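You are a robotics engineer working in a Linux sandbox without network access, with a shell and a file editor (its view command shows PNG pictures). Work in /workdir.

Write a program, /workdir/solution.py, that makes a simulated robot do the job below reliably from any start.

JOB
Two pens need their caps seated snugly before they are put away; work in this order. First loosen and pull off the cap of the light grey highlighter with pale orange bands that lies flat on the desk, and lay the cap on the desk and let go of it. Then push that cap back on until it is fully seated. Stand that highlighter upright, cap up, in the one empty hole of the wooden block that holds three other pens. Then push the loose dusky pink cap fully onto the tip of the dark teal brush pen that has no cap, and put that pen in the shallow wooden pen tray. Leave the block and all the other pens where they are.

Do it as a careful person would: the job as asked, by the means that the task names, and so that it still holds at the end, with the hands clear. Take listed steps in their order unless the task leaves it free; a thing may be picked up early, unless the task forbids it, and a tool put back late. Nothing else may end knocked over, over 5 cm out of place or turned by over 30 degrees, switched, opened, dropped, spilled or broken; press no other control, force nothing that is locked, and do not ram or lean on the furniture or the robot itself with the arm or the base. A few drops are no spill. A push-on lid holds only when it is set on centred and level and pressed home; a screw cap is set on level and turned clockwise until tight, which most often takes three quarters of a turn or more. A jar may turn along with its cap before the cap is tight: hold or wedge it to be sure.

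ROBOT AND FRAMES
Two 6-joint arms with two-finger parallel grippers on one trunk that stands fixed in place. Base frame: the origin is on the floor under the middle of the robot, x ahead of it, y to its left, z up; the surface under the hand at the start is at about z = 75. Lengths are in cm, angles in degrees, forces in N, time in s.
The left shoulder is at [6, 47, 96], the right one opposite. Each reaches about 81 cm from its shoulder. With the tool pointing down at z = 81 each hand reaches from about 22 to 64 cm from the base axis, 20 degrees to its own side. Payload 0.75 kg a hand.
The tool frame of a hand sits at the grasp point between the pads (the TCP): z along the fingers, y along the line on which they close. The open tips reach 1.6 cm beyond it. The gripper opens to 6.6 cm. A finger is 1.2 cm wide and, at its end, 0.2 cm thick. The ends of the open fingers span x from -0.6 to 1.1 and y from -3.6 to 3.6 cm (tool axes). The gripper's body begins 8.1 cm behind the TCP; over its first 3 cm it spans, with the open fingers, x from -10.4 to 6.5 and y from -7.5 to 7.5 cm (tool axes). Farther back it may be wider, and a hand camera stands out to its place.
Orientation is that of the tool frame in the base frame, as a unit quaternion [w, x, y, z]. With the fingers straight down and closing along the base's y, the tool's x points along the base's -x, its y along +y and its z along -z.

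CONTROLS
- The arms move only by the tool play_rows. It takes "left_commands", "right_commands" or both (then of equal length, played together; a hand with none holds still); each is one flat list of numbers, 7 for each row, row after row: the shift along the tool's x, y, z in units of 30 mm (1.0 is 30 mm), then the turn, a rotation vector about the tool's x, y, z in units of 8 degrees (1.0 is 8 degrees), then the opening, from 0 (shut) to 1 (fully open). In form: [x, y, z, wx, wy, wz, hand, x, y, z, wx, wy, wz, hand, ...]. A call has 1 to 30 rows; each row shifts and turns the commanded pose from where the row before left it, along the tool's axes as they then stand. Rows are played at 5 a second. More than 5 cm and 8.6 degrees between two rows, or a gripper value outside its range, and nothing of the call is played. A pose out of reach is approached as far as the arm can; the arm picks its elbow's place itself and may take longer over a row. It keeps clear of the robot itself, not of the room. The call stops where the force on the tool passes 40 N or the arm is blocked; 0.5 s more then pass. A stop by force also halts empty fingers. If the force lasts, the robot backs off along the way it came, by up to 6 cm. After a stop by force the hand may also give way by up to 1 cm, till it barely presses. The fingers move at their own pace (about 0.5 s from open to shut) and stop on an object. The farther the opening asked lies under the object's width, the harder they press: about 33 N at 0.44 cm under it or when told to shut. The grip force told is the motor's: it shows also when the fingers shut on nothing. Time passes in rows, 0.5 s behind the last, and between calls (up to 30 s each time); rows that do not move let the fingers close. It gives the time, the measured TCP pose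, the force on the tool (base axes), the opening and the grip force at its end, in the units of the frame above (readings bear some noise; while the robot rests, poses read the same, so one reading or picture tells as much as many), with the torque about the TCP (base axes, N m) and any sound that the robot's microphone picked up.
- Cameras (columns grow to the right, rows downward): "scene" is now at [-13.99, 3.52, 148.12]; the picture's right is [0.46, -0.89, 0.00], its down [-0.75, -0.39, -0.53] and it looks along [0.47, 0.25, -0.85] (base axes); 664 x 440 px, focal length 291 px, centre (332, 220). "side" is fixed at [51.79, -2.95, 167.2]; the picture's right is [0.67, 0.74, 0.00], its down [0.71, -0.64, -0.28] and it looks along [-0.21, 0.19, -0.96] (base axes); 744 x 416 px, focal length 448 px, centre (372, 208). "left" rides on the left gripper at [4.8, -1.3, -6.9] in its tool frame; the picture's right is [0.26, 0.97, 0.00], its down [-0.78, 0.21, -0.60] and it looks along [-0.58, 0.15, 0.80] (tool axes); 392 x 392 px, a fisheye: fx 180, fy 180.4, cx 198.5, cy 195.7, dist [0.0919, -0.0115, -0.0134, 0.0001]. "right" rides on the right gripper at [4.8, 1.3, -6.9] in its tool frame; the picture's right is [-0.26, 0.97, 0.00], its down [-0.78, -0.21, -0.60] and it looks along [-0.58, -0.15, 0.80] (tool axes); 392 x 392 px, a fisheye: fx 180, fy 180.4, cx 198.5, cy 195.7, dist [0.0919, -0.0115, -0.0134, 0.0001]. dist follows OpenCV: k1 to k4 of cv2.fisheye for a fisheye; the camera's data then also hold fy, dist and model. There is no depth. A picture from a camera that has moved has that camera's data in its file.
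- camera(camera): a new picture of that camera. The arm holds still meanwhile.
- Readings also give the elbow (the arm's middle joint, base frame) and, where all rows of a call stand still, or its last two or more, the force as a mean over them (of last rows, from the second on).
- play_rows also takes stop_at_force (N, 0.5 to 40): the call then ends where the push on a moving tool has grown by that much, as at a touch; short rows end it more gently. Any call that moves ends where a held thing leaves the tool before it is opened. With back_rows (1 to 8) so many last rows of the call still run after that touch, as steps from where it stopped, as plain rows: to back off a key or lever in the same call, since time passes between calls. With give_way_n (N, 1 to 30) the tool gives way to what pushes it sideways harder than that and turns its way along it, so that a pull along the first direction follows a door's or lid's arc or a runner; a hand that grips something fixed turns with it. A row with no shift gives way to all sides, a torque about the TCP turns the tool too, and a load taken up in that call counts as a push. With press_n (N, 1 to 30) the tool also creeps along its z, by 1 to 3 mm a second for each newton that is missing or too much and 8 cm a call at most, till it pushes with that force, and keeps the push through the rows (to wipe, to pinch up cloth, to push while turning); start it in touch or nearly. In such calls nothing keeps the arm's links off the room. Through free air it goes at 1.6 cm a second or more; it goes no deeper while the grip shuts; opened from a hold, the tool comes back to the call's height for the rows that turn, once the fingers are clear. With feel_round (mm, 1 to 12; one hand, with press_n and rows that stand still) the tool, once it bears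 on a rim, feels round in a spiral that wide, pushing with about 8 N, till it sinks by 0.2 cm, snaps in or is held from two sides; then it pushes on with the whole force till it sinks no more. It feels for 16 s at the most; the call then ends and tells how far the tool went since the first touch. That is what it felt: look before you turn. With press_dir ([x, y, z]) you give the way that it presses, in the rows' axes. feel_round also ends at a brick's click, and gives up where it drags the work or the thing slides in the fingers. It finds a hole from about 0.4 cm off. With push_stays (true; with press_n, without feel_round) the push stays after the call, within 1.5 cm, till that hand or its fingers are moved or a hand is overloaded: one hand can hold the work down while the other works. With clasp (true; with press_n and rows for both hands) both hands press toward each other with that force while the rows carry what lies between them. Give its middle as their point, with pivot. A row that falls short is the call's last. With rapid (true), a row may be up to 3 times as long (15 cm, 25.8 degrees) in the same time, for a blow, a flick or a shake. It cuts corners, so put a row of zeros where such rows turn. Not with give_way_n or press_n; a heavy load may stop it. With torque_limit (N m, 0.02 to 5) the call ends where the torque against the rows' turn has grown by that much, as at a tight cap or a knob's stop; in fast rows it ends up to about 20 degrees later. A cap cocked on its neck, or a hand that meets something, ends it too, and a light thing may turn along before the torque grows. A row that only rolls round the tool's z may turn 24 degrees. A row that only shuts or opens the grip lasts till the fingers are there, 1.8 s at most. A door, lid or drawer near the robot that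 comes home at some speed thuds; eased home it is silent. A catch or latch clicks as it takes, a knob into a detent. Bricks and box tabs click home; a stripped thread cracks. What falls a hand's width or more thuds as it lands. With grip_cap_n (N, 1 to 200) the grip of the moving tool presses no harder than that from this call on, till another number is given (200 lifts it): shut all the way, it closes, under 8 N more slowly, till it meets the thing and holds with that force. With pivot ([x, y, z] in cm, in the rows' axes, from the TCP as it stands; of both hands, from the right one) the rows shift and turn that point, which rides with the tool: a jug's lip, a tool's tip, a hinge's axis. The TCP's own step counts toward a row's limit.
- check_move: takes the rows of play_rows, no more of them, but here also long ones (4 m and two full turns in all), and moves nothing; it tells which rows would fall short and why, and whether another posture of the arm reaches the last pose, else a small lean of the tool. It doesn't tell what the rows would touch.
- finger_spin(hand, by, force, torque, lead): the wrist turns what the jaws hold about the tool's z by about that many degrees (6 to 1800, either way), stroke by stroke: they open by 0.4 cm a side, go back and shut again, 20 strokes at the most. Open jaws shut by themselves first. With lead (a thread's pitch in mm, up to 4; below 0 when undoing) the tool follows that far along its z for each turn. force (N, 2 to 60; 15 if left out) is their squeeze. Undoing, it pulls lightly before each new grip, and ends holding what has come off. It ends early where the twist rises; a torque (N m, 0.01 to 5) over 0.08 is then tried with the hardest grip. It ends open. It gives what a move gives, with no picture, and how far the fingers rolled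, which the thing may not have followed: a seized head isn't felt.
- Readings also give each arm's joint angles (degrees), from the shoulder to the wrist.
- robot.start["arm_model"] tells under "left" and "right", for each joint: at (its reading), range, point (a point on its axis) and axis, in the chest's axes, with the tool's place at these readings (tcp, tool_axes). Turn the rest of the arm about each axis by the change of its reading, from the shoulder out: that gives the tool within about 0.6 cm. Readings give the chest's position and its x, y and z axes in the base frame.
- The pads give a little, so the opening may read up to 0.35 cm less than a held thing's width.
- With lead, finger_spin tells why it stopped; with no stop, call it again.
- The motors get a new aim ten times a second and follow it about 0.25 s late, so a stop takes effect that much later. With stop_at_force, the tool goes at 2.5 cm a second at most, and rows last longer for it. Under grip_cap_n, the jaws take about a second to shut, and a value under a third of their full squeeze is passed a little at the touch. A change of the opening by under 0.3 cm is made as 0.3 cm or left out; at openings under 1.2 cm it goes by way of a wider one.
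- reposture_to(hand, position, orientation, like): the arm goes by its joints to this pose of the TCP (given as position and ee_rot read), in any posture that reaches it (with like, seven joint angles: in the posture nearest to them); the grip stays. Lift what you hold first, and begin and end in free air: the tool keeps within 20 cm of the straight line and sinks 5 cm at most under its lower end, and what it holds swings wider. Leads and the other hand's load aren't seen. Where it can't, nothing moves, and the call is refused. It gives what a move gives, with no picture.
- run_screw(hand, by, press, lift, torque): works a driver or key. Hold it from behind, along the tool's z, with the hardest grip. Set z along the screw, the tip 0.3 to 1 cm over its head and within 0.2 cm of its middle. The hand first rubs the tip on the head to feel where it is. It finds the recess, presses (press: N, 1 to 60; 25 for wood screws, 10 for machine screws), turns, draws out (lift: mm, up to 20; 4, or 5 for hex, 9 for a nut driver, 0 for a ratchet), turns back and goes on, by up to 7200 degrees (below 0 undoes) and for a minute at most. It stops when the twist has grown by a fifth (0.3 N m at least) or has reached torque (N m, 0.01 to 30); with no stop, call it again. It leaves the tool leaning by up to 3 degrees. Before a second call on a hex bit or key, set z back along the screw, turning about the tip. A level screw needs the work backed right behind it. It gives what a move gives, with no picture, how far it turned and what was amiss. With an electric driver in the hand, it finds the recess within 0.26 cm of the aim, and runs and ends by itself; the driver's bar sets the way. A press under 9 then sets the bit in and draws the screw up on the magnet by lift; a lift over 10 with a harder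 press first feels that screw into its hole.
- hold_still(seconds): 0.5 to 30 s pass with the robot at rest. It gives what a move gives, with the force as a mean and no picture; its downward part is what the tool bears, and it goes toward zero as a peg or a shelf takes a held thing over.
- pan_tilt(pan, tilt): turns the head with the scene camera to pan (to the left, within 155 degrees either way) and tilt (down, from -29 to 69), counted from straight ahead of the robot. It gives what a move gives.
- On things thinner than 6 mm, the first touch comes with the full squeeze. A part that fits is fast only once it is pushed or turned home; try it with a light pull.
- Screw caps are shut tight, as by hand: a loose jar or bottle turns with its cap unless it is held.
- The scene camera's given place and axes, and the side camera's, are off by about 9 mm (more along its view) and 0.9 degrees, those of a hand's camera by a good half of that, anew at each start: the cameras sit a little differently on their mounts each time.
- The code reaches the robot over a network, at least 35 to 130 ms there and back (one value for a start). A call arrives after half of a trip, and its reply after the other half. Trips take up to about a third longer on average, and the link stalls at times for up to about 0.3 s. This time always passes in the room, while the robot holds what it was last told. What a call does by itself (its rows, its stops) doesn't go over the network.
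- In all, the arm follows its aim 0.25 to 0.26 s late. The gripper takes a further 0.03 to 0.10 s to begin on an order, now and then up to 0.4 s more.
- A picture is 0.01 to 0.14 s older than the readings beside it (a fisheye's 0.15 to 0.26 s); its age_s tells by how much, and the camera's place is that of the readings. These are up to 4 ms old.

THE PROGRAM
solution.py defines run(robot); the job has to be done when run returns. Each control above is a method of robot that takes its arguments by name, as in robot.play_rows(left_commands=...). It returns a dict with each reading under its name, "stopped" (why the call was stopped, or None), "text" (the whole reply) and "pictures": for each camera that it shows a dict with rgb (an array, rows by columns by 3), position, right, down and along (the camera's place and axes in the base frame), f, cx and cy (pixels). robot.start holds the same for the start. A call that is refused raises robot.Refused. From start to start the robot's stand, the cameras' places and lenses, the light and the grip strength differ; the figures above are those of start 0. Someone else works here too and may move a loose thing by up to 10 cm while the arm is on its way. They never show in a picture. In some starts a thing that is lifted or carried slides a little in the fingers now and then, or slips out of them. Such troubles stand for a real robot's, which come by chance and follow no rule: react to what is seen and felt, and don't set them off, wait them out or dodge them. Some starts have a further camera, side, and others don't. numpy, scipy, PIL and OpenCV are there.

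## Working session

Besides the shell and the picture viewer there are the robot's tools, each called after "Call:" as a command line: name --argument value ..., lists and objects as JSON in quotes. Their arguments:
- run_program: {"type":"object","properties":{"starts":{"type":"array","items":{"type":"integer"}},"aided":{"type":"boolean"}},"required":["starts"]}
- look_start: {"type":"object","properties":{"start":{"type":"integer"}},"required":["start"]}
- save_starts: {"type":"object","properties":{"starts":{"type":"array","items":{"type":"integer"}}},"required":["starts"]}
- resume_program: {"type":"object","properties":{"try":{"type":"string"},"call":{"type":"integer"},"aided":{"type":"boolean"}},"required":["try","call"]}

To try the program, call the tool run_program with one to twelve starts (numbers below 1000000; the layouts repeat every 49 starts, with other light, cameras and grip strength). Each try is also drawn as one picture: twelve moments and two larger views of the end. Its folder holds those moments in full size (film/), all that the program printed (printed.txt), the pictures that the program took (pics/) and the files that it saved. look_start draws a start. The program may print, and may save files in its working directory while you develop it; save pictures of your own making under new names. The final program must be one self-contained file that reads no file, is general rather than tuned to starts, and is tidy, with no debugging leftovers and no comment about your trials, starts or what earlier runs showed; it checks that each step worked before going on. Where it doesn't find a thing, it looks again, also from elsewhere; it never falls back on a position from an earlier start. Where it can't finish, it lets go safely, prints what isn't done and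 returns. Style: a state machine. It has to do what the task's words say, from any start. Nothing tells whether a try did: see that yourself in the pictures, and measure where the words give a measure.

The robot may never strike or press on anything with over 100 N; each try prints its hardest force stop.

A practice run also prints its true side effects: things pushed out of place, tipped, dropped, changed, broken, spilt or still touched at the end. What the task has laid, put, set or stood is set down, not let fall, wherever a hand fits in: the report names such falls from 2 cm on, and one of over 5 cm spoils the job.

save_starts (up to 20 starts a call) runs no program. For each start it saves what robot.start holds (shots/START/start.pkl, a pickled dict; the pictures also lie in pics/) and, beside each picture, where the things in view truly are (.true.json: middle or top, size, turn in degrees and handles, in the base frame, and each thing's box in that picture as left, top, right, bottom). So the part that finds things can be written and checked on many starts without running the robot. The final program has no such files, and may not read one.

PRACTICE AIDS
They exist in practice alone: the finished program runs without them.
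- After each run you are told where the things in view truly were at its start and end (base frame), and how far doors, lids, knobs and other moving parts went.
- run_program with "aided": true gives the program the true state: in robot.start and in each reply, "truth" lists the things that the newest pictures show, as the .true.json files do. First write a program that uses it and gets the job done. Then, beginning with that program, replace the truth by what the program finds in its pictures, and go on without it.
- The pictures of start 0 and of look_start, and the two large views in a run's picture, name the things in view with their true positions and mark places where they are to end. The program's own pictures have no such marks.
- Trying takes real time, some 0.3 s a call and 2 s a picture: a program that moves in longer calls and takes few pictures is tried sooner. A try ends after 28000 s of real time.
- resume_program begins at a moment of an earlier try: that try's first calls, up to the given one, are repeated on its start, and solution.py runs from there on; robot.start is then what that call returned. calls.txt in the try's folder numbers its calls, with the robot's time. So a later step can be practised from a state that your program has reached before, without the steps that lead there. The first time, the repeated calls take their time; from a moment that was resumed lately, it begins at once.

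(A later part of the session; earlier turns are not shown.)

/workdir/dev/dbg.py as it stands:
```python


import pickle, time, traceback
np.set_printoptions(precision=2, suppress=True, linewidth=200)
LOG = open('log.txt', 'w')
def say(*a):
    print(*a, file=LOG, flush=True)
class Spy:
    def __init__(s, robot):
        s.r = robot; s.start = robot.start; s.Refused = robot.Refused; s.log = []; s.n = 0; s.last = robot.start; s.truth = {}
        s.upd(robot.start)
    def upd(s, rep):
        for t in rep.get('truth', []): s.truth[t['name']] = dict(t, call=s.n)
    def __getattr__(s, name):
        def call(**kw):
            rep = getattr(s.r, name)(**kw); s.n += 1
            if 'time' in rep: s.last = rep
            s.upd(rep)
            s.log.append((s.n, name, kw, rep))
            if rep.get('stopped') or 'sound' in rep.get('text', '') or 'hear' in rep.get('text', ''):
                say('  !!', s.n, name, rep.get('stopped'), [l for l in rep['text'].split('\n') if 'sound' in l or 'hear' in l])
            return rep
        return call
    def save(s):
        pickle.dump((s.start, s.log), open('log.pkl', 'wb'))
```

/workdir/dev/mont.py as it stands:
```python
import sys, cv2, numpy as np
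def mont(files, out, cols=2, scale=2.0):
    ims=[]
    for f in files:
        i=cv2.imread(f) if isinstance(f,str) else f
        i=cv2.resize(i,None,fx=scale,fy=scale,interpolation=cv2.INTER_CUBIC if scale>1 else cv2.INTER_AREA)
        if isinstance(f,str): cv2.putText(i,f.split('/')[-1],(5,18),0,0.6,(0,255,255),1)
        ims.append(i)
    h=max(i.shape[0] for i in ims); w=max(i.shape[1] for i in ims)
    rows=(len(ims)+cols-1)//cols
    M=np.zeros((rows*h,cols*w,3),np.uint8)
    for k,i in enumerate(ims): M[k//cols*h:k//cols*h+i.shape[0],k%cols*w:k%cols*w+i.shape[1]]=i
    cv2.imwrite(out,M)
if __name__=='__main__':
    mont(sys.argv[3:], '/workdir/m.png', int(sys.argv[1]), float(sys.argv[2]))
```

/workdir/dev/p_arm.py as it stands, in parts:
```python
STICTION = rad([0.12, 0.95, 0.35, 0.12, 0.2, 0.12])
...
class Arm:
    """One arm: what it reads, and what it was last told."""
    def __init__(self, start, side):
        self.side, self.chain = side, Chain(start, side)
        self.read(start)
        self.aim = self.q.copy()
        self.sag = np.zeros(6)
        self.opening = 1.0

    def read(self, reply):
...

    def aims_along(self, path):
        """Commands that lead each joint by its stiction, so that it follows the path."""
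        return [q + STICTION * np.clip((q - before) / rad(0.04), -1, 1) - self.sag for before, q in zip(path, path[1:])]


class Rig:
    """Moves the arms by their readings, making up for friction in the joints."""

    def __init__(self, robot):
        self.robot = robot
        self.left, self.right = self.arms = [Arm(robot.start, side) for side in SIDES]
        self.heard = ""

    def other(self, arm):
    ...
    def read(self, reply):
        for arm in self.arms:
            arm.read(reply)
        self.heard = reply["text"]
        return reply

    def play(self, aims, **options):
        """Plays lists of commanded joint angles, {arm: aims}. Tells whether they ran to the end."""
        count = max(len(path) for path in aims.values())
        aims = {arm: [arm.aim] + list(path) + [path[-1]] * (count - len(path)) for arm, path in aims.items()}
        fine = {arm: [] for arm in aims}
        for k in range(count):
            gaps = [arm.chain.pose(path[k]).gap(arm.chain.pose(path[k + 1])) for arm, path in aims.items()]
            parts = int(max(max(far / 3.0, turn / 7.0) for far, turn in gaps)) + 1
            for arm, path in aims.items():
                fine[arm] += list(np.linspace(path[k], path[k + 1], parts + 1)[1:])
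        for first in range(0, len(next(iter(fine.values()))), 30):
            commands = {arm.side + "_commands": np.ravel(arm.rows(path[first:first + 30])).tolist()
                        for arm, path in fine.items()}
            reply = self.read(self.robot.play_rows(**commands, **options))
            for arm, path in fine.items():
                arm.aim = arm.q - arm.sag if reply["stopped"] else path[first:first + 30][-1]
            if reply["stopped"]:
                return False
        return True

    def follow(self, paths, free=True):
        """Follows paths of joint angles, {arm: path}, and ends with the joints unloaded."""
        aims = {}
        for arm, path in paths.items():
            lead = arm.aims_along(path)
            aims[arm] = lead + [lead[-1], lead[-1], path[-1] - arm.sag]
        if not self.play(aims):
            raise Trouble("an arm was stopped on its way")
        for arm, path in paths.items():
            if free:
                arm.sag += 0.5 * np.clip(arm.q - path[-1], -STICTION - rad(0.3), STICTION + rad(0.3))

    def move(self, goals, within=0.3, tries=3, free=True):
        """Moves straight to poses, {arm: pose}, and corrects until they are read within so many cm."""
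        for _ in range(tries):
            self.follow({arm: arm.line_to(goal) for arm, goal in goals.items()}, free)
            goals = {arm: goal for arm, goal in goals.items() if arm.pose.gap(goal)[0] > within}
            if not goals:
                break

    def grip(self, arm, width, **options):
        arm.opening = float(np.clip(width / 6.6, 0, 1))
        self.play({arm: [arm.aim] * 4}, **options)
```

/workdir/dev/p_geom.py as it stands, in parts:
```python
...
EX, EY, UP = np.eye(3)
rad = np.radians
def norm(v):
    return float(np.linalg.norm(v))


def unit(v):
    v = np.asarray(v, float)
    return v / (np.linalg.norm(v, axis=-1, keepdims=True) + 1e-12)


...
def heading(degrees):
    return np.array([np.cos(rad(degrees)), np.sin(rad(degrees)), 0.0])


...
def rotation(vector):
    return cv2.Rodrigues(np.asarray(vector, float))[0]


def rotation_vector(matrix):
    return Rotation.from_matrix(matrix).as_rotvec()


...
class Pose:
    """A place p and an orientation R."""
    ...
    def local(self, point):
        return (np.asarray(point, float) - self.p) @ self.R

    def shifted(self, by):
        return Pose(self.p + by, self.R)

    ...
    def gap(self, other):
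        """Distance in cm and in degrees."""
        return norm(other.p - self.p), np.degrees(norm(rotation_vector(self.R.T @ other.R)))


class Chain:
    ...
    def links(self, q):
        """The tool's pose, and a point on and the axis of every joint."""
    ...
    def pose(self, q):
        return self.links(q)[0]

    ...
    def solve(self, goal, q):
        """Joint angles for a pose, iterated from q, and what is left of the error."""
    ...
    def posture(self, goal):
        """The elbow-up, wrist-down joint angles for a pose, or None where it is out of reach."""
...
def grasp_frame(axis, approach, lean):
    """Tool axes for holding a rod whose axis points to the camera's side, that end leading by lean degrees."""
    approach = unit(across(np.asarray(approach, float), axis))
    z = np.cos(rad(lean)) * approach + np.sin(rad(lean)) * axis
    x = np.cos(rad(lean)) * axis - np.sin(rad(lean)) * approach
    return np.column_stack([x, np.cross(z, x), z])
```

```bash
cd /workdir/dev; cat > an4.py <<'EOF'
exec(open('p_geom.py').read()); exec(open('p_arm.py').read())
import pickle,sys
np.set_printoptions(precision=2, suppress=True, linewidth=200, sign=' ', floatmode='fixed')
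st,log=pickle.load(open(sys.argv[1]+'/log.pkl','rb'))
h=sys.argv[2]; a=Arm(st,h); aim=a.chain.pose(a.q); qa=a.q.copy(); t0=0
lo,hi=int(sys.argv[3]),int(sys.argv[4])
for n,name,kw,rep in log:
    if 'time' not in rep: continue
    q0=a.q.copy(); a.read(rep)
    if h+'_commands' not in kw: t0=rep['time']; continue
    qs=[]
    for r in np.reshape(kw[h+'_commands'],(-1,7)):
        aim=aim*Pose(r[:3]*3,rotation(rad(r[3:6]*8))); qa=a.chain.solve(aim,qa)[0]; qs.append(qa)
    if lo<=n<=hi: print(n,len(qs),'%.1f'%(rep['time']-t0),'lead-q0',np.degrees(qs[max(-2,-len(qs))]-q0)[[1,2,4]],'moved',np.degrees(a.q-q0)[[1,2,4]],'lead-q',np.degrees(qs[max(-2,-len(qs))]-a.q),'end-q',np.degrees(qs[-1]-a.q)[[1,2,4]])
    t0=rep['time']
EOF
python3 an4.py ../runs/005_start2 right 5 58; echo;  python3 an4.py ../runs/005_start2 left 5 30
```

```text
5 12 3.1 lead-q0 [ 19.94 -11.68  -8.07] moved [ 19.21 -11.43  -7.87] lead-q [-0.02  0.73 -0.25 -0.66 -0.19  0.35] end-q [-0.22  0.10  0.01]
6 4 1.4 lead-q0 [-1.22  0.53 -0.24] moved [ 0.04 -0.03  0.09] lead-q [ 0.21 -1.26  0.56 -0.91 -0.33  0.32] end-q [-0.31  0.21 -0.13]
7 4 1.4 lead-q0 [-1.33  0.66 -0.42] moved [ 0.02  0.22 -0.03] lead-q [ 0.12 -1.35  0.44 -0.73 -0.40  0.26] end-q [-0.40  0.09 -0.20]
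8 4 1.3 lead-q0 [-1.43 -0.09 -0.48] moved [-0.05  0.03 -0.25] lead-q [-0.02 -1.38 -0.13 -0.56 -0.23  0.14] end-q [-0.43  0.05 -0.03]
9 4 1.4 lead-q0 [-1.43 -0.33  0.21] moved [-0.11 -0.16  0.22] lead-q [ 0.02 -1.33 -0.17 -0.39 -0.00 -0.04] end-q [-0.38  0.18 -0.20]
13 4 1.6 lead-q0 [-0.44  0.33 -0.35] moved [ 0.00  0.18 -0.17] lead-q [ 0.06 -0.44  0.16 -0.60 -0.19 -0.02] end-q [-0.44  0.16 -0.19]
14 7 2.0 lead-q0 [ 5.44  2.16 -6.35] moved [ 5.14  1.26 -5.58] lead-q [-0.02  0.30  0.90 -1.00 -0.77  0.44] end-q [-0.65  0.55 -0.57]
15 4 1.5 lead-q0 [-1.74  1.11 -0.98] moved [-0.05  0.85 -0.65] lead-q [-0.13 -1.69  0.26 -0.63 -0.34  0.24] end-q [-0.74 -0.09 -0.14]
16 4 1.4 lead-q0 [-1.81 -0.66  0.17] moved [-0.04 -0.44  0.06] lead-q [-0.17 -1.76 -0.22 -0.39  0.12 -0.04] end-q [-0.81  0.13 -0.08]
17 4 1.3 lead-q0 [-1.85  0.22  0.20] moved [-0.04  0.13 -0.00] lead-q [-0.22 -1.81  0.09 -0.25  0.20 -0.02] end-q [-0.86  0.01  0.00]
18 4 1.4 lead-q0 [-1.88 -0.40  0.28] moved [ 0.01 -0.15  0.27] lead-q [-0.19 -1.89 -0.25 -0.49  0.02  0.11] end-q [-0.94  0.10 -0.18]
21 4 1.4 lead-q0 [ 0.62  0.48 -1.07] moved [ 0.03  0.10 -0.64] lead-q [-0.09  0.59  0.38 -0.71 -0.43  0.39] end-q [-0.36  0.03 -0.23]
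23 4 1.7 lead-q0 [-0.36  0.03 -0.23] moved [ 0.01 -0.03  0.02] lead-q [-0.07 -0.36  0.06 -0.61 -0.25  0.30] end-q [-0.36  0.06 -0.25]
34 6 1.8 lead-q0 [-2.51 -0.15  1.87] moved [-1.18 -0.57  2.36] lead-q [-0.03 -1.33  0.42 -0.65 -0.49  0.18] end-q [-1.33  0.42 -0.49]
37 13 3.3 lead-q0 [-22.45  11.65   8.88] moved [-20.61  11.14   8.85] lead-q [ 0.26 -1.84  0.52 -0.36  0.02 -0.05] end-q [-0.89  0.17 -0.18]
40 30 7.1 lead-q0 [-10.10  19.94   9.13] moved [-9.06 20.46  9.35] lead-q [ 0.43 -1.04 -0.52 -1.76 -0.21 -4.65] end-q [-1.32  0.15  0.10]
41 17 4.0 lead-q0 [-5.26  9.50  4.53] moved [-4.01  9.25  4.58] lead-q [ 0.04 -1.25  0.25 -0.48 -0.05  0.59] end-q [-0.30 -0.10 -0.25]
42 8 2.2 lead-q0 [ 9.70 -6.23 -6.59] moved [ 8.85 -5.57 -6.07] lead-q [ 0.33  0.85 -0.66 -0.35 -0.53  0.22] end-q [-0.10 -0.31 -0.33]
43 4 1.3 lead-q0 [ 1.13 -0.84 -0.57] moved [ 0.24 -0.15 -0.17] lead-q [ 0.31  0.88 -0.69 -0.39 -0.40  0.10] end-q [-0.07 -0.34 -0.20]
44 4 1.4 lead-q0 [ 1.04 -0.80  0.04] moved [ 0.21 -0.24  0.26] lead-q [ 0.28  0.82 -0.56 -0.46 -0.22  0.20] end-q [-0.13 -0.21 -0.42]
45 4 1.4 lead-q0 [ 0.87  0.00 -0.70] moved [ 0.06  0.15 -0.16] lead-q [ 0.28  0.82 -0.15 -0.33 -0.55  0.23] end-q [-0.13 -0.35 -0.35]
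46 4 1.5 lead-q0 [ 0.83 -0.76 -0.44] moved [ 0.13 -0.27  0.32] lead-q [ 0.28  0.70 -0.49 -0.37 -0.76  0.53] end-q [-0.24 -0.14 -0.68]
50 8 2.6 lead-q0 [-9.95  5.91  5.49] moved [-8.47  5.58  5.79] lead-q [ 0.11 -1.48  0.34 -0.78 -0.30  0.47] end-q [-0.53 -0.01 -0.50]
51 30 6.6 lead-q0 [-11.27  23.93 -23.23] moved [-10.83  24.23 -24.18] lead-q [-0.06 -0.44 -0.31  1.87  0.95  4.27] end-q [-0.78  0.51  0.17]
52 30 6.6 lead-q0 [ -9.37  20.93 -19.25] moved [ -8.87  20.57 -19.54] lead-q [ 0.24 -0.50  0.36 -0.20  0.29 -0.62] end-q [-0.50  0.36  0.29]
53 2 1.0 lead-q0 [-0.50  0.36  0.29] moved [ 0.02  0.01  0.02] lead-q [ 0.18 -0.51  0.35 -0.66  0.27 -0.26] end-q [ 0.44 -0.00  0.47]
54 8 2.1 lead-q0 [16.61 -9.77  7.45] moved [15.46 -9.30  6.96] lead-q [ 0.27  1.15 -0.47 -0.49  0.49  0.28] end-q [ 0.20 -0.12  0.29]
55 4 1.5 lead-q0 [ 1.23 -0.49  0.74] moved [ 0.28 -0.01  0.54] lead-q [ 0.26  0.95 -0.48 -0.09  0.21 -0.12] end-q [-0.00 -0.13  0.01]
56 4 1.4 lead-q0 [-1.01 -0.50  0.06] moved [-0.37 -0.08 -0.68] lead-q [ 0.39 -0.64 -0.42  0.41  0.74 -0.17] end-q [ 0.31 -0.07  0.69]
57 4 1.3 lead-q0 [ 1.38  0.29  1.14] moved [ 0.27 -0.02  0.50] lead-q [ 0.20  1.11  0.31  0.11  0.64  0.04] end-q [ 0.16 -0.03  0.44]
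58 4 1.4 lead-q0 [-0.27  0.35  0.74] moved [ 0.01  0.06  0.23] lead-q [ 0.10 -0.28  0.29  0.39  0.50 -0.39] end-q [ 0.15 -0.06  0.30]

5 12 3.1 lead-q0 [ 14.58  -2.72 -12.74] moved [ 14.40  -2.90 -11.77] lead-q [-0.15  0.19  0.19 -0.10 -0.97 -0.04] end-q [-0.76  0.54 -0.77]
6 4 1.4 lead-q0 [-1.87  1.02 -1.22] moved [-0.02  0.30 -0.69] lead-q [ 0.01 -1.85  0.72  0.09 -0.53  0.15] end-q [-0.90  0.37 -0.33]
7 4 1.4 lead-q0 [-2.00  0.15 -0.05] moved [-0.05  0.05  0.03] lead-q [ 0.03 -1.95  0.11 -0.07 -0.09 -0.02] end-q [-1.00  0.32 -0.29]
8 4 1.3 lead-q0 [-2.07 -0.07 -0.02] moved [-0.02 -0.00  0.12] lead-q [ 0.08 -2.06 -0.07 -0.43 -0.14  0.09] end-q [-1.11  0.28 -0.34]
9 4 1.4 lead-q0 [-2.17 -0.10 -0.30] moved [-0.10  0.33 -0.42] lead-q [ 0.16 -2.07 -0.43 -0.40  0.12  0.39] end-q [-1.12 -0.08  0.09]
12 4 1.6 lead-q0 [-1.12 -0.08  0.09] moved [-0.04  0.07 -0.03] lead-q [ 0.03 -1.08 -0.16 -0.28  0.12  0.26] end-q [-1.08 -0.16  0.12]
14 7 2.0 lead-q0 [ 4.34  2.52 -6.92] moved [ 3.99  1.88 -6.41] lead-q [ 0.02  0.35  0.64 -0.13 -0.51  0.22] end-q [-0.60  0.29 -0.31]
15 4 1.5 lead-q0 [ 0.57  0.73 -0.60] moved [ 0.27  0.18  0.22] lead-q [-0.06  0.31  0.55  0.10 -0.82 -0.05] end-q [-0.64  0.20 -0.62]
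16 4 1.4 lead-q0 [ 0.40  0.14 -1.01] moved [-0.08  0.19 -0.93] lead-q [-0.08  0.48 -0.04  0.15 -0.09 -0.20] end-q [-0.47  0.01  0.11]
17 4 1.3 lead-q0 [ 0.61 -0.44  0.56] moved [ 0.06 -0.12  0.76] lead-q [-0.08  0.56 -0.32  0.02 -0.20 -0.30] end-q [-0.39  0.03 -0.40]
18 4 1.4 lead-q0 [ 0.66 -0.36 -0.71] moved [ 0.17 -0.01 -0.47] lead-q [ 0.04  0.49 -0.35 -0.33 -0.24  0.11] end-q [-0.46  0.00 -0.04]
25 4 1.4 lead-q0 [ 0.93  0.52 -0.74] moved [ 0.52  0.17 -0.50] lead-q [ 0.04  0.41  0.36 -0.08 -0.24  0.18] end-q [-0.54  0.01 -0.04]
26 4 1.3 lead-q0 [ 0.97  0.46 -0.89] moved [ 0.70 -0.08 -0.23] lead-q [-0.12  0.27  0.54 -0.11 -0.66  0.19] end-q [-0.68  0.19 -0.46]
27 4 1.4 lead-q0 [ 0.88  0.62 -1.36] moved [ 0.38  0.31 -1.03] lead-q [-0.04  0.51  0.32 -0.25 -0.33  0.30] end-q [-0.44 -0.04 -0.13]
28 4 1.4 lead-q0 [ 1.02 -0.21 -0.88] moved [ 0.78 -0.17 -0.44] lead-q [-0.05  0.24 -0.03 -0.09 -0.44  0.26] end-q [-0.71  0.18 -0.24]
29 4 1.3 lead-q0 [ 0.91  0.56 -1.14] moved [ 0.10  0.36 -0.77] lead-q [-0.07  0.82  0.21 -0.06 -0.37  0.32] end-q [-0.13 -0.14 -0.17]
30 4 1.6 lead-q0 [ 1.09 -0.49 -0.65] moved [ 0.04 -0.07  0.06] lead-q [-0.10  1.05 -0.42 -0.01 -0.71 -0.24] end-q [ 0.10 -0.07 -0.51]
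```

```bash
cd /workdir/runs/005_start2/pics; python3 /workdir/dev/mont.py 3 1.4 024_right.png 040_left.png 042_left.png 058_left.png 059_right.png 073_left.png 074_right.png 089_left.png 090_right.png
```

```text
(no output)
```

View /workdir/m.png

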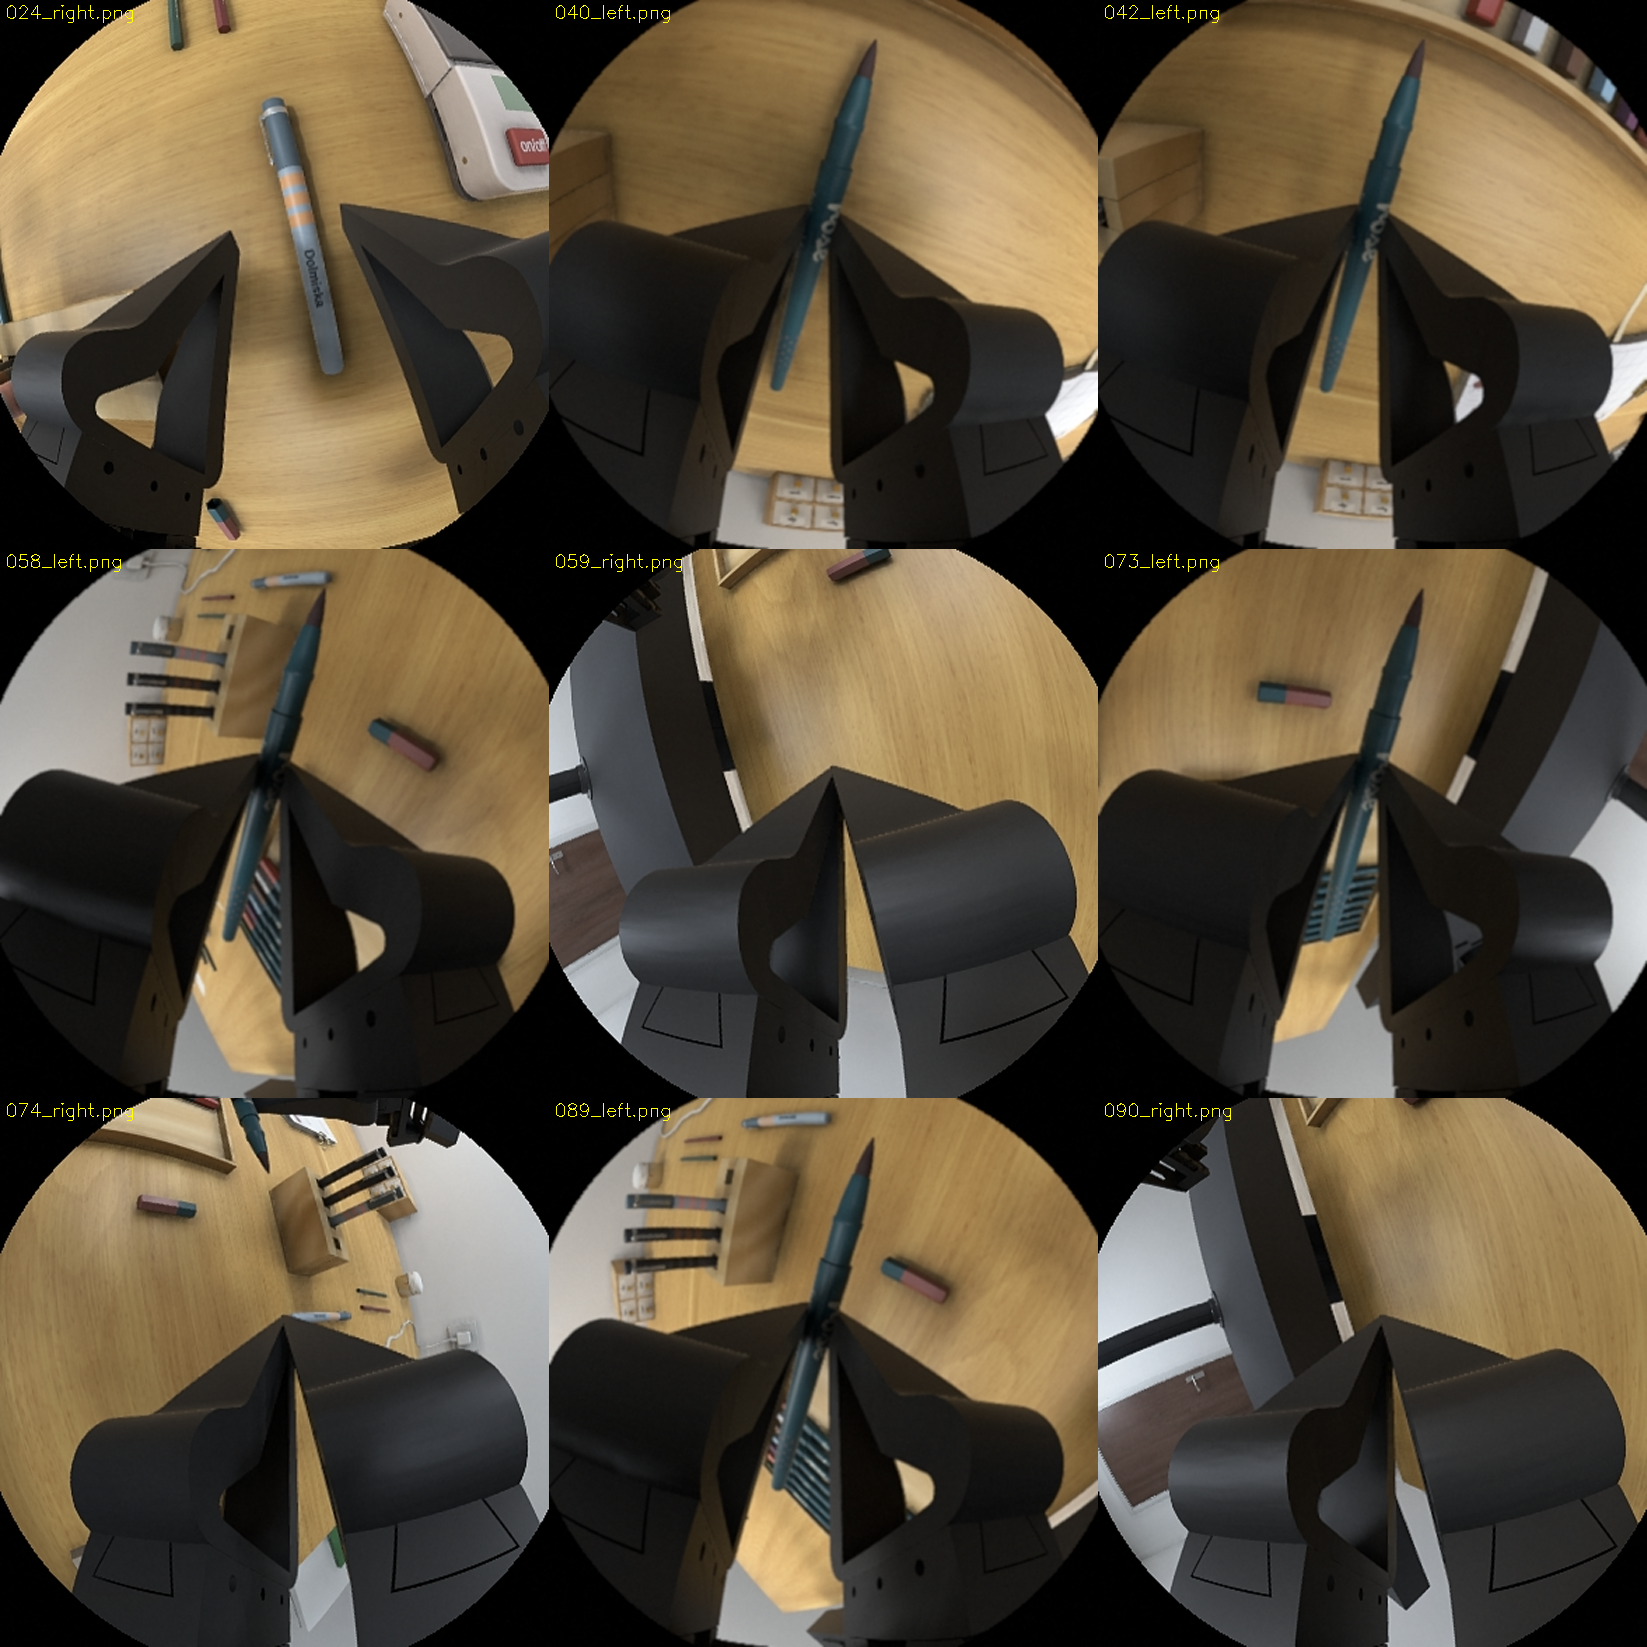

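```bash
cd /workdir/dev && cat > e4.py <<'EOF'
def run(robot):
    robot = Spy(robot); rig = Rig(robot); L, R = rig.arms
    np.set_printoptions(precision=2, suppress=True, linewidth=200, sign=' ', floatmode='fixed')
    def swing(goals):
        rig.follow({a: list(np.linspace(a.q, a.chain.posture(g), 12)) for a, g in goals.items()})
    try:
        u = heading(90); c = np.array([35, 0, 90.])
        nR = rotation(u * rad(25)) @ -UP; nL = rotation(u * rad(-60)) @ -UP
        a, b = Pose(c - 8.5 * u - 1.3 * nR, grasp_frame(u, nR, 28)), Pose(c + 8.5 * u - 1.1 * nL, grasp_frame(-u, nL, 0))
        swing({R: a.shifted(8 * UP), L: b.shifted(8 * UP)})
        rig.move({R: a, L: b})
        def step(tag, seq):
            q0 = {x: x.q.copy() for x in rig.arms}; p0 = {x: x.pose.p.copy() for x in rig.arms}
            rig.play({x: [x.aim + rad(d) for d in seq] for x in rig.arms})
            say(tag, *[f'{np.degrees(x.q - q0[x])} {x.pose.p - p0[x]}' for x in rig.arms])
        e = np.eye(6)
        for k in range(3): step('zero', [e[0] * 0] * 2)
        for k in range(4): step('shwig', [e[1] * .5, -e[1] * .5, e[1] * 0])
        for k in range(3): step('tiny', [e[5] * .01, e[1] * 0])
        for j in (4, 3, 0, 2):
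            for s in (1, 1, 1, 1, 1, -1, -1, -1, -1, -1, -1): step(f'j{j} {s:2d}', [e[j] * .2 * s] * 2)
    except Exception:
        say(traceback.format_exc())
    finally:
        robot.save()
EOF
cat p_geom.py p_arm.py dbg.py e4.py > ../solution.py
```

```text
(no output)
```

Call:
run_program --starts '[2]' --aided true

```text
start 2: the program ran to its end; ended at 66 s after 57 calls; force stops 0; side effects: none; picture: runs/006_start2/film.png
truly, at the start (base frame, cm): apricot highlighter middle [54.2, -8.0, 75.6], turned -90.0 degrees; marker stand's hole top [52.0, -0.9, 75.4], turned -90.0 degrees; rose brush pen middle [54.0, 18.0, 75.5], turned -90.0 degrees; pen tray top [33.0, 21.0, 75.5], turned -90.0 degrees; cocoa brush pen middle [32.6, 23.4, 76.0], turned -90.0 degrees; mist brush pen middle [32.7, 21.3, 76.0], turned -90.0 degrees; sky brush pen middle [32.5, 25.4, 76.0], turned -90.0 degrees; plum brush pen middle [32.7, 27.5, 76.0], turned -90.0 degrees; brick brush pen middle [32.5, 19.3, 76.0], turned -90.0 degrees; blush highlighter cap middle [51.9, 1.7, 87.2], turned 0.0 degrees; cocoa pen cap middle [40.1, 23.4, 76.1], turned -90.0 degrees; sky pen cap middle [40.0, 25.4, 76.1], turned -90.0 degrees; mist pen cap middle [40.2, 21.3, 76.1], turned -90.0 degrees; coral brush pen middle [32.6, 29.5, 76.0], turned -90.0 degrees; pen tray middle [33.0, 21.0, 75.8], turned -90.0 degrees; brick pen cap middle [40.0, 19.3, 76.1], turned -90.0 degrees
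truly, at the end (base frame, cm): apricot highlighter middle [54.2, -8.0, 75.6], turned -90.0 degrees; marker stand's hole top [52.0, -0.9, 75.4], turned -90.0 degrees; rose brush pen middle [54.0, 18.0, 75.5], turned -90.0 degrees; pen tray top [33.0, 21.0, 75.5], turned -90.0 degrees; rose pen cap middle [35.6, 2.0, 75.6], turned -90.0 degrees; brick brush pen middle [32.5, 19.3, 76.0], turned -90.0 degrees; brick pen cap middle [40.0, 19.3, 76.1], turned -90.0 degrees; black fineliner cap middle [51.9, 6.9, 87.2], turned 0.0 degrees; mist brush pen middle [32.7, 21.3, 76.0], turned -90.0 degrees; pen tray middle [33.0, 21.0, 75.8], turned -90.0 degrees; sepia fineliner cap middle [51.9, 4.3, 87.2], turned 0.0 degrees; mist pen cap middle [40.2, 21.3, 76.1], turned -90.0 degrees; blush highlighter cap middle [51.9, 1.7, 87.2], turned 0.0 degrees; cocoa brush pen middle [32.6, 23.4, 76.0], turned -90.0 degrees; black fineliner middle [52.0, 6.9, 81.6], turned 0.0 degrees; cocoa pen cap middle [40.1, 23.4, 76.1], turned -90.0 degrees
```

```bash
cd /workdir/runs/006_start2; sed 's/ 0\./ ./g; s/-0\./-./g' log.txt
```

```text
zero [-.00 -.00  .03 -.02 -.01  .03] [ .00  .01 -.01] [-.00  .00 -.00  .00  .00 -.00] [ .00  .00  .00]
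zero [ .01 -.02  .06 -.02 -.01  .05] [-.01  .02 -.01] [-.01 -.01  .02  .00 -.00 -.01] [ .00 -.01  .00]
zero [-.00 -.01  .02 -.01 -.01  .01] [ .00  .01  .00] [ .00  .00  .00  .00  .00  .00] [ .00  .00  .00]
shwig [-.02 -.04  .01 -.04 -.06  .21] [ .01 -.01  .02] [-.04 -.05  .38  .13 -.52 -.11] [ .03 -.02 -.14]
shwig [ .00  .03 -.02  .04  .05 -.24] [ .00  .01 -.01] [ .01  .04 -.09 -.04  .22 -.13] [-.04 -.01  .02]
shwig [-.01 -.04  .05 -.05 -.06  .25] [ .00  .00  .01] [-.04 -.01  .05  .22 -.20 -.12] [ .05  .05  .01]
shwig [ .00  .00 -.03  .06  .06 -.27] [ .00  .01  .01] [ .04 -.03 -.02 -.22  .20  .12] [-.06 -.06  .00]
tiny [ .00  .00  .00  .00  .00  .00] [ .00  .00  .00] [-.01 -.00  .03  .00 -.01 -.02] [ .00 -.01 -.01]
tiny [ .02  .02 -.03  .00  .07  .07] [ .00  .00  .01] [-.02 -.01  .05  .00 -.01 -.04] [ .00 -.02 -.01]
tiny [-.01 -.01 -.01  .00 -.01 -.02] [ .01  .00  .01] [ .00  .01  .01  .00 -.01 -.01] [ .00  .00 -.01]
j4  1 [-.00 -.01 -.00  .01  .00 -.02] [ .00  .00  .01] [-.00 -.02  .04  .00 -.01 -.01] [-.01 -.01  .00]
j4  1 [ .02  .08 -.01 -.05  .10  .05] [ .00  .01 -.03] [-.01 -.00  .03  .00 -.01 -.02] [ .00 -.01 -.01]
j4  1 [-.03 -.03  .09 -.10 -.10 -.06] [ .01  .01 -.01] [-.00  .03 -.02 -.03  .09  .04] [-.02 -.02 -.02]
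j4  1 [-.01 -.04 -.06  .47  .35 -.32] [-.01  .15  .02] [-.02 -.01 -.02 -.08  .62  .48] [-.16 -.12  .04]
j4  1 [-.01 -.01 -.01  .00 -.01 -.02] [ .01  .00  .01] [ .01 -.02  .02  .00 -.00  .01] [-.01  .00  .01]
j4 -1 [-.00 -.03  .02  .00 -.00 -.01] [ .00  .01  .01] [-.00 -.01 -.01 -.00  .01  .01] [ .00  .00  .01]
j4 -1 [ .00 -.01  .05 -.03  .05  .12] [ .00  .03  .00] [ .01  .00 -.03 -.00  .01  .02] [ .00  .01  .01]
j4 -1 [-.01 -.01  .09 -.43 -.19  .36] [ .03 -.08  .03] [ .00  .00  .00  .00  .00  .00] [ .00  .00  .00]
j4 -1 [ .00  .00  .00  .00  .00  .00] [ .00  .00  .00] [-.02  .02 -.06 -.01  .04  .01] [ .02  .00  .01]
j4 -1 [ .00  .01  .00 -.01 -.00  .02] [ .00  .00 -.01] [ .04 -.01  .02 -.05 -.65 -.08] [ .17  .10 -.05]
j4 -1 [ .01  .01 -.07  .13 -.38 -.13] [-.05 -.13 -.07] [ .00  .02 -.05 -.01  .02  .02] [ .01  .01  .01]
j3  1 [ .00  .00  .00  .00  .00  .00] [ .00  .00  .00] [ .01  .01 -.02 -.00  .00  .01] [ .00  .01  .00]
j3  1 [-.00 -.00  .03 -.02 -.01  .03] [ .00  .01 -.01] [-.07 -.08  .15  .69 -.09 -.22] [-.04  .11  .12]
j3  1 [ .03 -.04 -.00  .42 -.01 -.13] [-.07  .05 -.06] [ .04 -.01 -.06 -.12 -.01  .11] [ .01  .01  .01]
j3  1 [ .03  .06 -.12  .40  .15 -.11] [-.04  .04 -.05] [ .01  .00 -.03 -.00  .01  .02] [ .00  .01  .01]
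j3  1 [-.08 -.07  .17 -.16 -.35  .17] [ .02 -.01 -.05] [-.04  .05 -.10  .63  .09 -.07] [-.02  .15  .13]
j3 -1 [ .02  .05 -.06  .07  .09  .11] [-.01  .00 -.01] [ .04 -.02  .02 -.08 -.10 -.14] [ .01  .01 -.01]
j3 -1 [ .00  .00  .00  .00  .00  .00] [ .00  .00  .00] [ .03 -.06  .09 -.35 -.13  .02] [ .02 -.08 -.07]
j3 -1 [-.02 -.03  .03 -.07 -.08 -.12] [ .01 -.01  .01] [-.01  .01 -.02 -.00  .01  .00] [ .01  .00  .00]
j3 -1 [-.01 -.01  .03 -.09 -.04 -.38] [ .01 -.01  .01] [-.04 -.02  .03 -.43 -.03 -.14] [ .06 -.13 -.08]
j3 -1 [-.02  .01 -.11 -.33  .11  .23] [ .08 -.07  .13] [-.02  .01  .02  .04 -.03  .04] [ .01  .00 -.01]
j3 -1 [ .00  .00 -.03  .02  .01 -.03] [ .00 -.01  .01] [ .02  .01 -.02 -.44  .08 -.13] [ .01 -.11 -.08]
j0  1 [-.00  .03 -.08  .07  .06 -.30] [ .01 -.01  .01] [ .04  .01 -.00  .01 -.03  .02] [-.02  .03 -.01]
j0  1 [ .30 -.02  .05 -.09 -.03  .31] [-.20 -.15  .01] [ .15 -.01  .02  .03 -.09  .10] [-.08  .09  .00]
j0  1 [ .17  .02 -.06  .07  .07 -.12] [-.11 -.08  .01] [ .10 -.07  .13  .02 -.05 -.11] [-.10  .03  .00]
j0  1 [ .25 -.02  .03 -.01 -.01  .08] [-.17 -.11  .00] [ .27  .03 -.13 -.06  .09  .10] [-.16  .15  .03]
j0  1 [ .20  .03 -.12  .12  .04 -.24] [-.13 -.12  .01] [ .17  .05  .01  .13  .02  .02] [-.14  .11 -.02]
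j0 -1 [-.01 -.08  .16 -.21 -.16  .17] [ .00  .00  .01] [ .00  .01  .01  .00 -.01 -.01] [ .00  .00 -.01]
j0 -1 [-.21  .02 -.08 -.09 -.02  .21] [ .16  .04  .04] [-.02  .01 -.04 -.01  .04 -.00] [ .02 -.01  .01]
j0 -1 [-.16  .01  .01 -.01 -.01 -.14] [ .11  .08 -.01] [-.23 -.07  .08  .02 -.08  .07] [ .15 -.12  .02]
j0 -1 [-.17 -.04  .05 -.14  .03  .02] [ .13  .09  .04] [-.16  .09 -.15 -.04  .14 -.07] [ .12 -.07  .00]
j0 -1 [-.16  .05  .01 -.17  .02  .09] [ .13  .07 -.01] [-.21 -.02  .05  .13 -.01 -.11] [ .12 -.09  .02]
j0 -1 [-.15 -.08  .04  .15  .10 -.06] [ .09  .14  .03] [-.24 -.02  .04 -.06 -.08  .01] [ .18 -.14 -.02]
j2  1 [-.01  .00 -.01 -.01 -.01 -.01] [ .01  .00  .00] [-.05 -.01  .04 -.02 -.03  .02] [ .03 -.04 -.02]
j2  1 [-.02  .04  .24 -.25  .02  .60] [ .01  .10 -.09] [ .03 -.03  .16 -.07 -.20  .12] [-.01 -.02 -.07]
j2  1 [ .02 -.00  .11 -.13  .02 -.02] [-.01  .03 -.02] [ .01  .02  .01 -.03  .08  .04] [-.03 -.02 -.02]
j2  1 [-.03  .04  .10  .11  .08 -.07] [ .00  .11 -.09] [-.00 -.03  .10  .01 -.05 -.05] [-.02 -.02 -.02]
j2  1 [-.01 -.01  .05 -.03 -.01  .04] [ .00  .02 -.01] [ .00  .03  .24 -.02  .08  .03] [-.12 -.09 -.14]
j2 -1 [-.01 -.03 -.01  .14 -.04 -.22] [-.01  .01 -.01] [-.00 -.02  .04  .00 -.01 -.01] [-.01 -.01  .00]
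j2 -1 [-.02 -.01  .04  .01  .03 -.21] [ .01  .04 -.01] [ .02  .01 -.04 -.08  .22  .13] [-.06 -.03  .01]
j2 -1 [ .01  .00 -.00 -.04  .02  .32] [ .00 -.01  .01] [-.03  .05 -.07  .07  .09 -.11] [ .01  .01  .01]
j2 -1 [ .02  .05 -.01 -.15  .09  .12] [ .01 -.01  .01] [ .04 -.08  .05 -.07 -.14  .03] [ .01  .01  .02]
j2 -1 [ .01  .05 -.20  .15 -.00 -.38] [ .00 -.08  .02] [-.05  .04 -.34 -.01  .10 -.08] [ .13  .06  .13]
j2 -1 [-.02 -.10  .01 -.12 -.07 -.13] [ .02 -.04  .09] [ .00  .03 -.11 -.02  .06  .06] [ .02  .02  .03]
```

```bash
cd /workdir/dev && python3 - <<'EOF'
s=open('p_arm.py').read()
s=s.replace('''        self.sag = np.zeros(6)
''','''        self.learnt = np.zeros((2, 6))
''')
a=s.index('    def aims_along'); b=s.index('class Rig')
s=s[:a]+'''    def band(self, q):
        """How far the command must lie under and over each joint's angle before the joint gives."""
        points = self.chain.links(q)[1]
        load = norm((points[4] - points[1])[:2]) - 31.0
        band = np.array([-STICTION, STICTION]) + self.learnt
        band[:, 1] -= load * rad([0.055, 0.028])
        return band

    def rest(self, q):
        """The command under which the joints stay at q with no load on them."""
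        return q + self.band(q).mean(axis=0)

    def aims_along(self, path):
        """Commands that lead each joint by its friction, so that it follows the path."""
        aims = []
        for before, q in zip(path, path[1:]):
            low, high = self.band(q)
            aims.append(q + low + (high - low) * np.clip(0.5 + (q - before) / rad(0.08), 0, 1))
        return aims

    def learn(self, path):
        """Adjusts the friction band by how far the joints fell short of a path's end."""
        short = np.clip(path[-1] - self.q, -rad(0.8), rad(0.8))
        for joint, (last, whole) in enumerate(zip(path[-1] - path[-2], path[-1] - path[0])):
            if joint not in (1, 2):
                self.learnt[:, joint] += 0.35 * short[joint]
            elif abs(last) > rad(0.04):
                stuck = abs(whole) > rad(0.1) and abs(self.q[joint] - path[0][joint]) < 0.35 * abs(whole)
                self.learnt[int(last > 0), joint] += 0.6 * short[joint] + stuck * np.sign(last) * rad(0.12)
        middle, half = self.learnt.mean(axis=0), (self.learnt[1] - self.learnt[0]) / 2
        self.learnt = middle + np.outer([-1, 1], np.clip(half, -0.5 * STICTION, STICTION))


'''+s[b:]
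s=s.replace("arm.aim = arm.q - arm.sag if","arm.aim = arm.q.copy() if")
s=s.replace("path[-1] - arm.sag]","arm.rest(path[-1])]")
s=s.replace('''        for arm, path in paths.items():
            if free:
                arm.sag += 0.5 * np.clip(arm.q - path[-1], -STICTION - rad(0.3), STICTION + rad(0.3))
''','''        if free:
            for arm, path in paths.items():
                arm.learn(path)
''')
open('p_arm.py','w').write(s)
EOF
cat > e5.py <<'EOF'
def run(robot):
    robot = Spy(robot); rig = Rig(robot); L, R = rig.arms
    def swing(goals):
        rig.follow({a: list(np.linspace(a.q, a.chain.posture(g), 12)) for a, g in goals.items()})
    def mv(goals, tag, within=.12, tries=4, **kw):
        for k in range(tries):
            rig.move(goals, tries=1, **kw)
            for a, g in goals.items(): say(robot.n, tag, a.side, 'err', a.pose.p - g.p, np.degrees(rotation_vector(a.pose.R @ g.R.T)), 'F', a.force)
            goals = {a: g for a, g in goals.items() if a.pose.gap(g)[0] > within}
            if not goals: break
    def cam(c, names=('apricot highlighter', 'apricot highlighter cap')):
        robot.camera(camera=c)
        for n in names:
            t = robot.truth.get(n)
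            if t and t['call'] == robot.n: say(robot.n, 'cam', c, n, t['centre'], t['yaw'], t['tilt'], t['foot_top_z'])
    def down(a, goal):
        z = a.pose.p[2]
        while a.pose.p[2] - z < .8:
            z -= .6
            mv({a: Pose([goal.p[0], goal.p[1], z], goal.R)}, 'down', tries=1, free=False)
        rig.play({a: [a.rest(a.q)]})
    def tr(n): return np.array(robot.truth[n]['centre'])
    try:
        hp = tr('apricot highlighter')
        gR = Pose([hp[0] - 1.3, hp[1], 76.7], grasp_frame(EX, -UP, 28))
        swing({R: gR.shifted([-5, -3, 20])})
        mv({R: gR.shifted([0, 0, 8])}, 'above', tries=1)
        rig.grip(R, 4)
        mv({R: gR.shifted([0, 0, 1.5])}, 'above', within=.3)
        down(R, gR); cam('right')
        rig.grip(R, 0); say('width', R.width, R.squeeze); cam('right')
        held = R.pose.local(tr('apricot highlighter')); say('held', held)
        mv({R: gR.shifted([0, 0, 4])}, 'lift', tries=1)
        mv({R: gR.shifted([-12, -2, 12])}, 'lift', tries=1)
        u = heading(90); c = np.array([35, hp[1] + 3, 86.])
        nR = rotation(u * rad(25)) @ -UP; nL = rotation(u * rad(-60)) @ -UP
        a, b = Pose(c - 7 * u - 1.3 * nR, grasp_frame(u, nR, 28)), Pose(c - 1.1 * nL, grasp_frame(-u, nL, 30))
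        swing({R: a.shifted(-6 * u + 4 * UP), L: b.shifted(6 * u - 6 * nL + 4 * UP)})
        rig.grip(L, 3.5)
        mv({R: a, L: b.shifted(-4 * nL)}, 'mate')
        cam('left'); cam('right'); cam('side')
        cp = tr('apricot highlighter cap'); ax = unit(cp - tr('apricot highlighter')); say('axis', ax)
        Rl = grasp_frame(-ax, nL, 30); b = Pose(cp + .3 * ax - Rl @ [0, 0, .9], Rl)
        mv({L: b.shifted(-1.5 * nL)}, 'reach'); cam('left'); cam('right')
        mv({L: b}, 'reach'); cam('left'); cam('right')
        rig.grip(L, 0); say('width', L.width, L.squeeze); cam('left'); cam('right')
        a0, b0 = R.pose, L.pose; qa, qb = R.q.copy(), L.q.copy()
        for s in np.arange(.5, 4.1, .5):
            ga, gb = a0.shifted(-s * ax), b0.shifted(s * ax)
            rig.follow({R: [qa, R.chain.solve(ga, qa)[0]], L: [qb, L.chain.solve(gb, qb)[0]]}, free=False)
            for x, p0 in ((R, a0), (L, b0)): say(robot.n, 'pull', s, x.side, x.pose.p - p0.p, np.degrees(rotation_vector(x.pose.R @ p0.R.T)), 'F', x.force, 'aim-q', np.degrees(x.aim - x.q), x.width)
            cam('left')
            if (L.pose.p - R.pose.p - b0.p + a0.p) @ ax > 3.2: break
        cam('right')
        mv({R: a0.shifted(-1.5 * ax), L: b0.shifted(1.5 * ax)}, 'back'); cam('left'); cam('right')
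        for s in np.arange(1.25, -2.1, -.25):
            ga, gb = a0.shifted(-s * ax), b0.shifted(s * ax)
            rig.follow({R: [R.q, R.chain.solve(ga, qa)[0]], L: [L.q, L.chain.solve(gb, qb)[0]]}, free=False)
            for x, p0 in ((R, a0), (L, b0)): say(robot.n, 'push', s, x.side, x.pose.p - p0.p, np.degrees(rotation_vector(x.pose.R @ p0.R.T)), 'F', x.force, 'aim-q', np.degrees(x.aim - x.q), x.width)
            if s % .5 == 0: cam('left')
        cam('right')
    except Exception:
        say(traceback.format_exc())
    finally:
        robot.save()
EOF
cat p_geom.py p_arm.py dbg.py e5.py > ../solution.py
```

```text
(no output)
```

Call:
run_program --starts '[2]' --aided true

```text
start 2: the program ran to its end; ended at 83 s after 71 calls; force stops 0; side effects: highlighter apricot is still touched; highlighter apricot/cap is still touched; picture: runs/007_start2/film.png
truly, at the start (base frame, cm): apricot highlighter middle [54.2, -8.0, 75.6], turned -90.0 degrees; marker stand's hole top [52.0, -0.9, 75.4], turned -90.0 degrees; rose brush pen middle [54.0, 18.0, 75.5], turned -90.0 degrees; pen tray top [33.0, 21.0, 75.5], turned -90.0 degrees; cocoa brush pen middle [32.6, 23.4, 76.0], turned -90.0 degrees; mist brush pen middle [32.7, 21.3, 76.0], turned -90.0 degrees; sky brush pen middle [32.5, 25.4, 76.0], turned -90.0 degrees; plum brush pen middle [32.7, 27.5, 76.0], turned -90.0 degrees; brick brush pen middle [32.5, 19.3, 76.0], turned -90.0 degrees; blush highlighter cap middle [51.9, 1.7, 87.2], turned 0.0 degrees; cocoa pen cap middle [40.1, 23.4, 76.1], turned -90.0 degrees; sky pen cap middle [40.0, 25.4, 76.1], turned -90.0 degrees; mist pen cap middle [40.2, 21.3, 76.1], turned -90.0 degrees; coral brush pen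 middle [32.6, 29.5, 76.0], turned -90.0 degrees; pen tray middle [33.0, 21.0, 75.8], turned -90.0 degrees; brick pen cap middle [40.0, 19.3, 76.1], turned -90.0 degrees
truly, at the end (base frame, cm): apricot highlighter middle [35.8, -11.4, 84.4], turned 2.0 degrees; marker stand's hole top [52.2, -0.6, 75.4], turned -90.0 degrees; rose brush pen middle [54.0, 18.0, 75.5], turned -90.0 degrees; pen tray top [33.0, 21.0, 75.5], turned -90.0 degrees; apricot highlighter cap middle [35.3, -6.0, 82.8], turned -1.0 degrees; rose pen cap middle [35.6, 2.0, 75.6], turned -90.0 degrees; misspelt label middle [49.5, -19.0, 75.0], turned -66.0 degrees; eraser middle [25.0, -23.0, 75.6], turned -90.0 degrees; blush highlighter middle [52.2, 2.0, 81.6], turned 0.0 degrees; blush highlighter cap middle [52.1, 2.0, 87.2], turned 1.0 degrees; marker stand middle [52.2, 3.3, 77.9], turned -90.0 degrees; sepia fineliner middle [52.2, 4.6, 81.6], turned 1.0 degrees; sepia fineliner cap middle [52.1, 4.6, 87.2], turned 1.0 degrees; black fineliner middle [52.2, 7.2, 81.6], turned 1.0 degrees; black fineliner cap middle [52.0, 7.2, 87.2], turned 1.0 degrees; label printer's power key middle [56.6, -18.4, 78.8], slid to -0.0 (shut 0.0, open 0.2)
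truly, parts that move: label printer's power key slides from 0 (shut) to 2 (open) mm: -0 at the start, -0 to -0 on the way, -0 at the end; print key slides from 0 (shut) to 2 (open) mm: -0 at the start, -0 to -0 on the way, -0 at the end; cassette flap turns from 0 (shut) to 110 (open) degrees: -0 at the start, -0 to -0 on the way, -0 at the end
```

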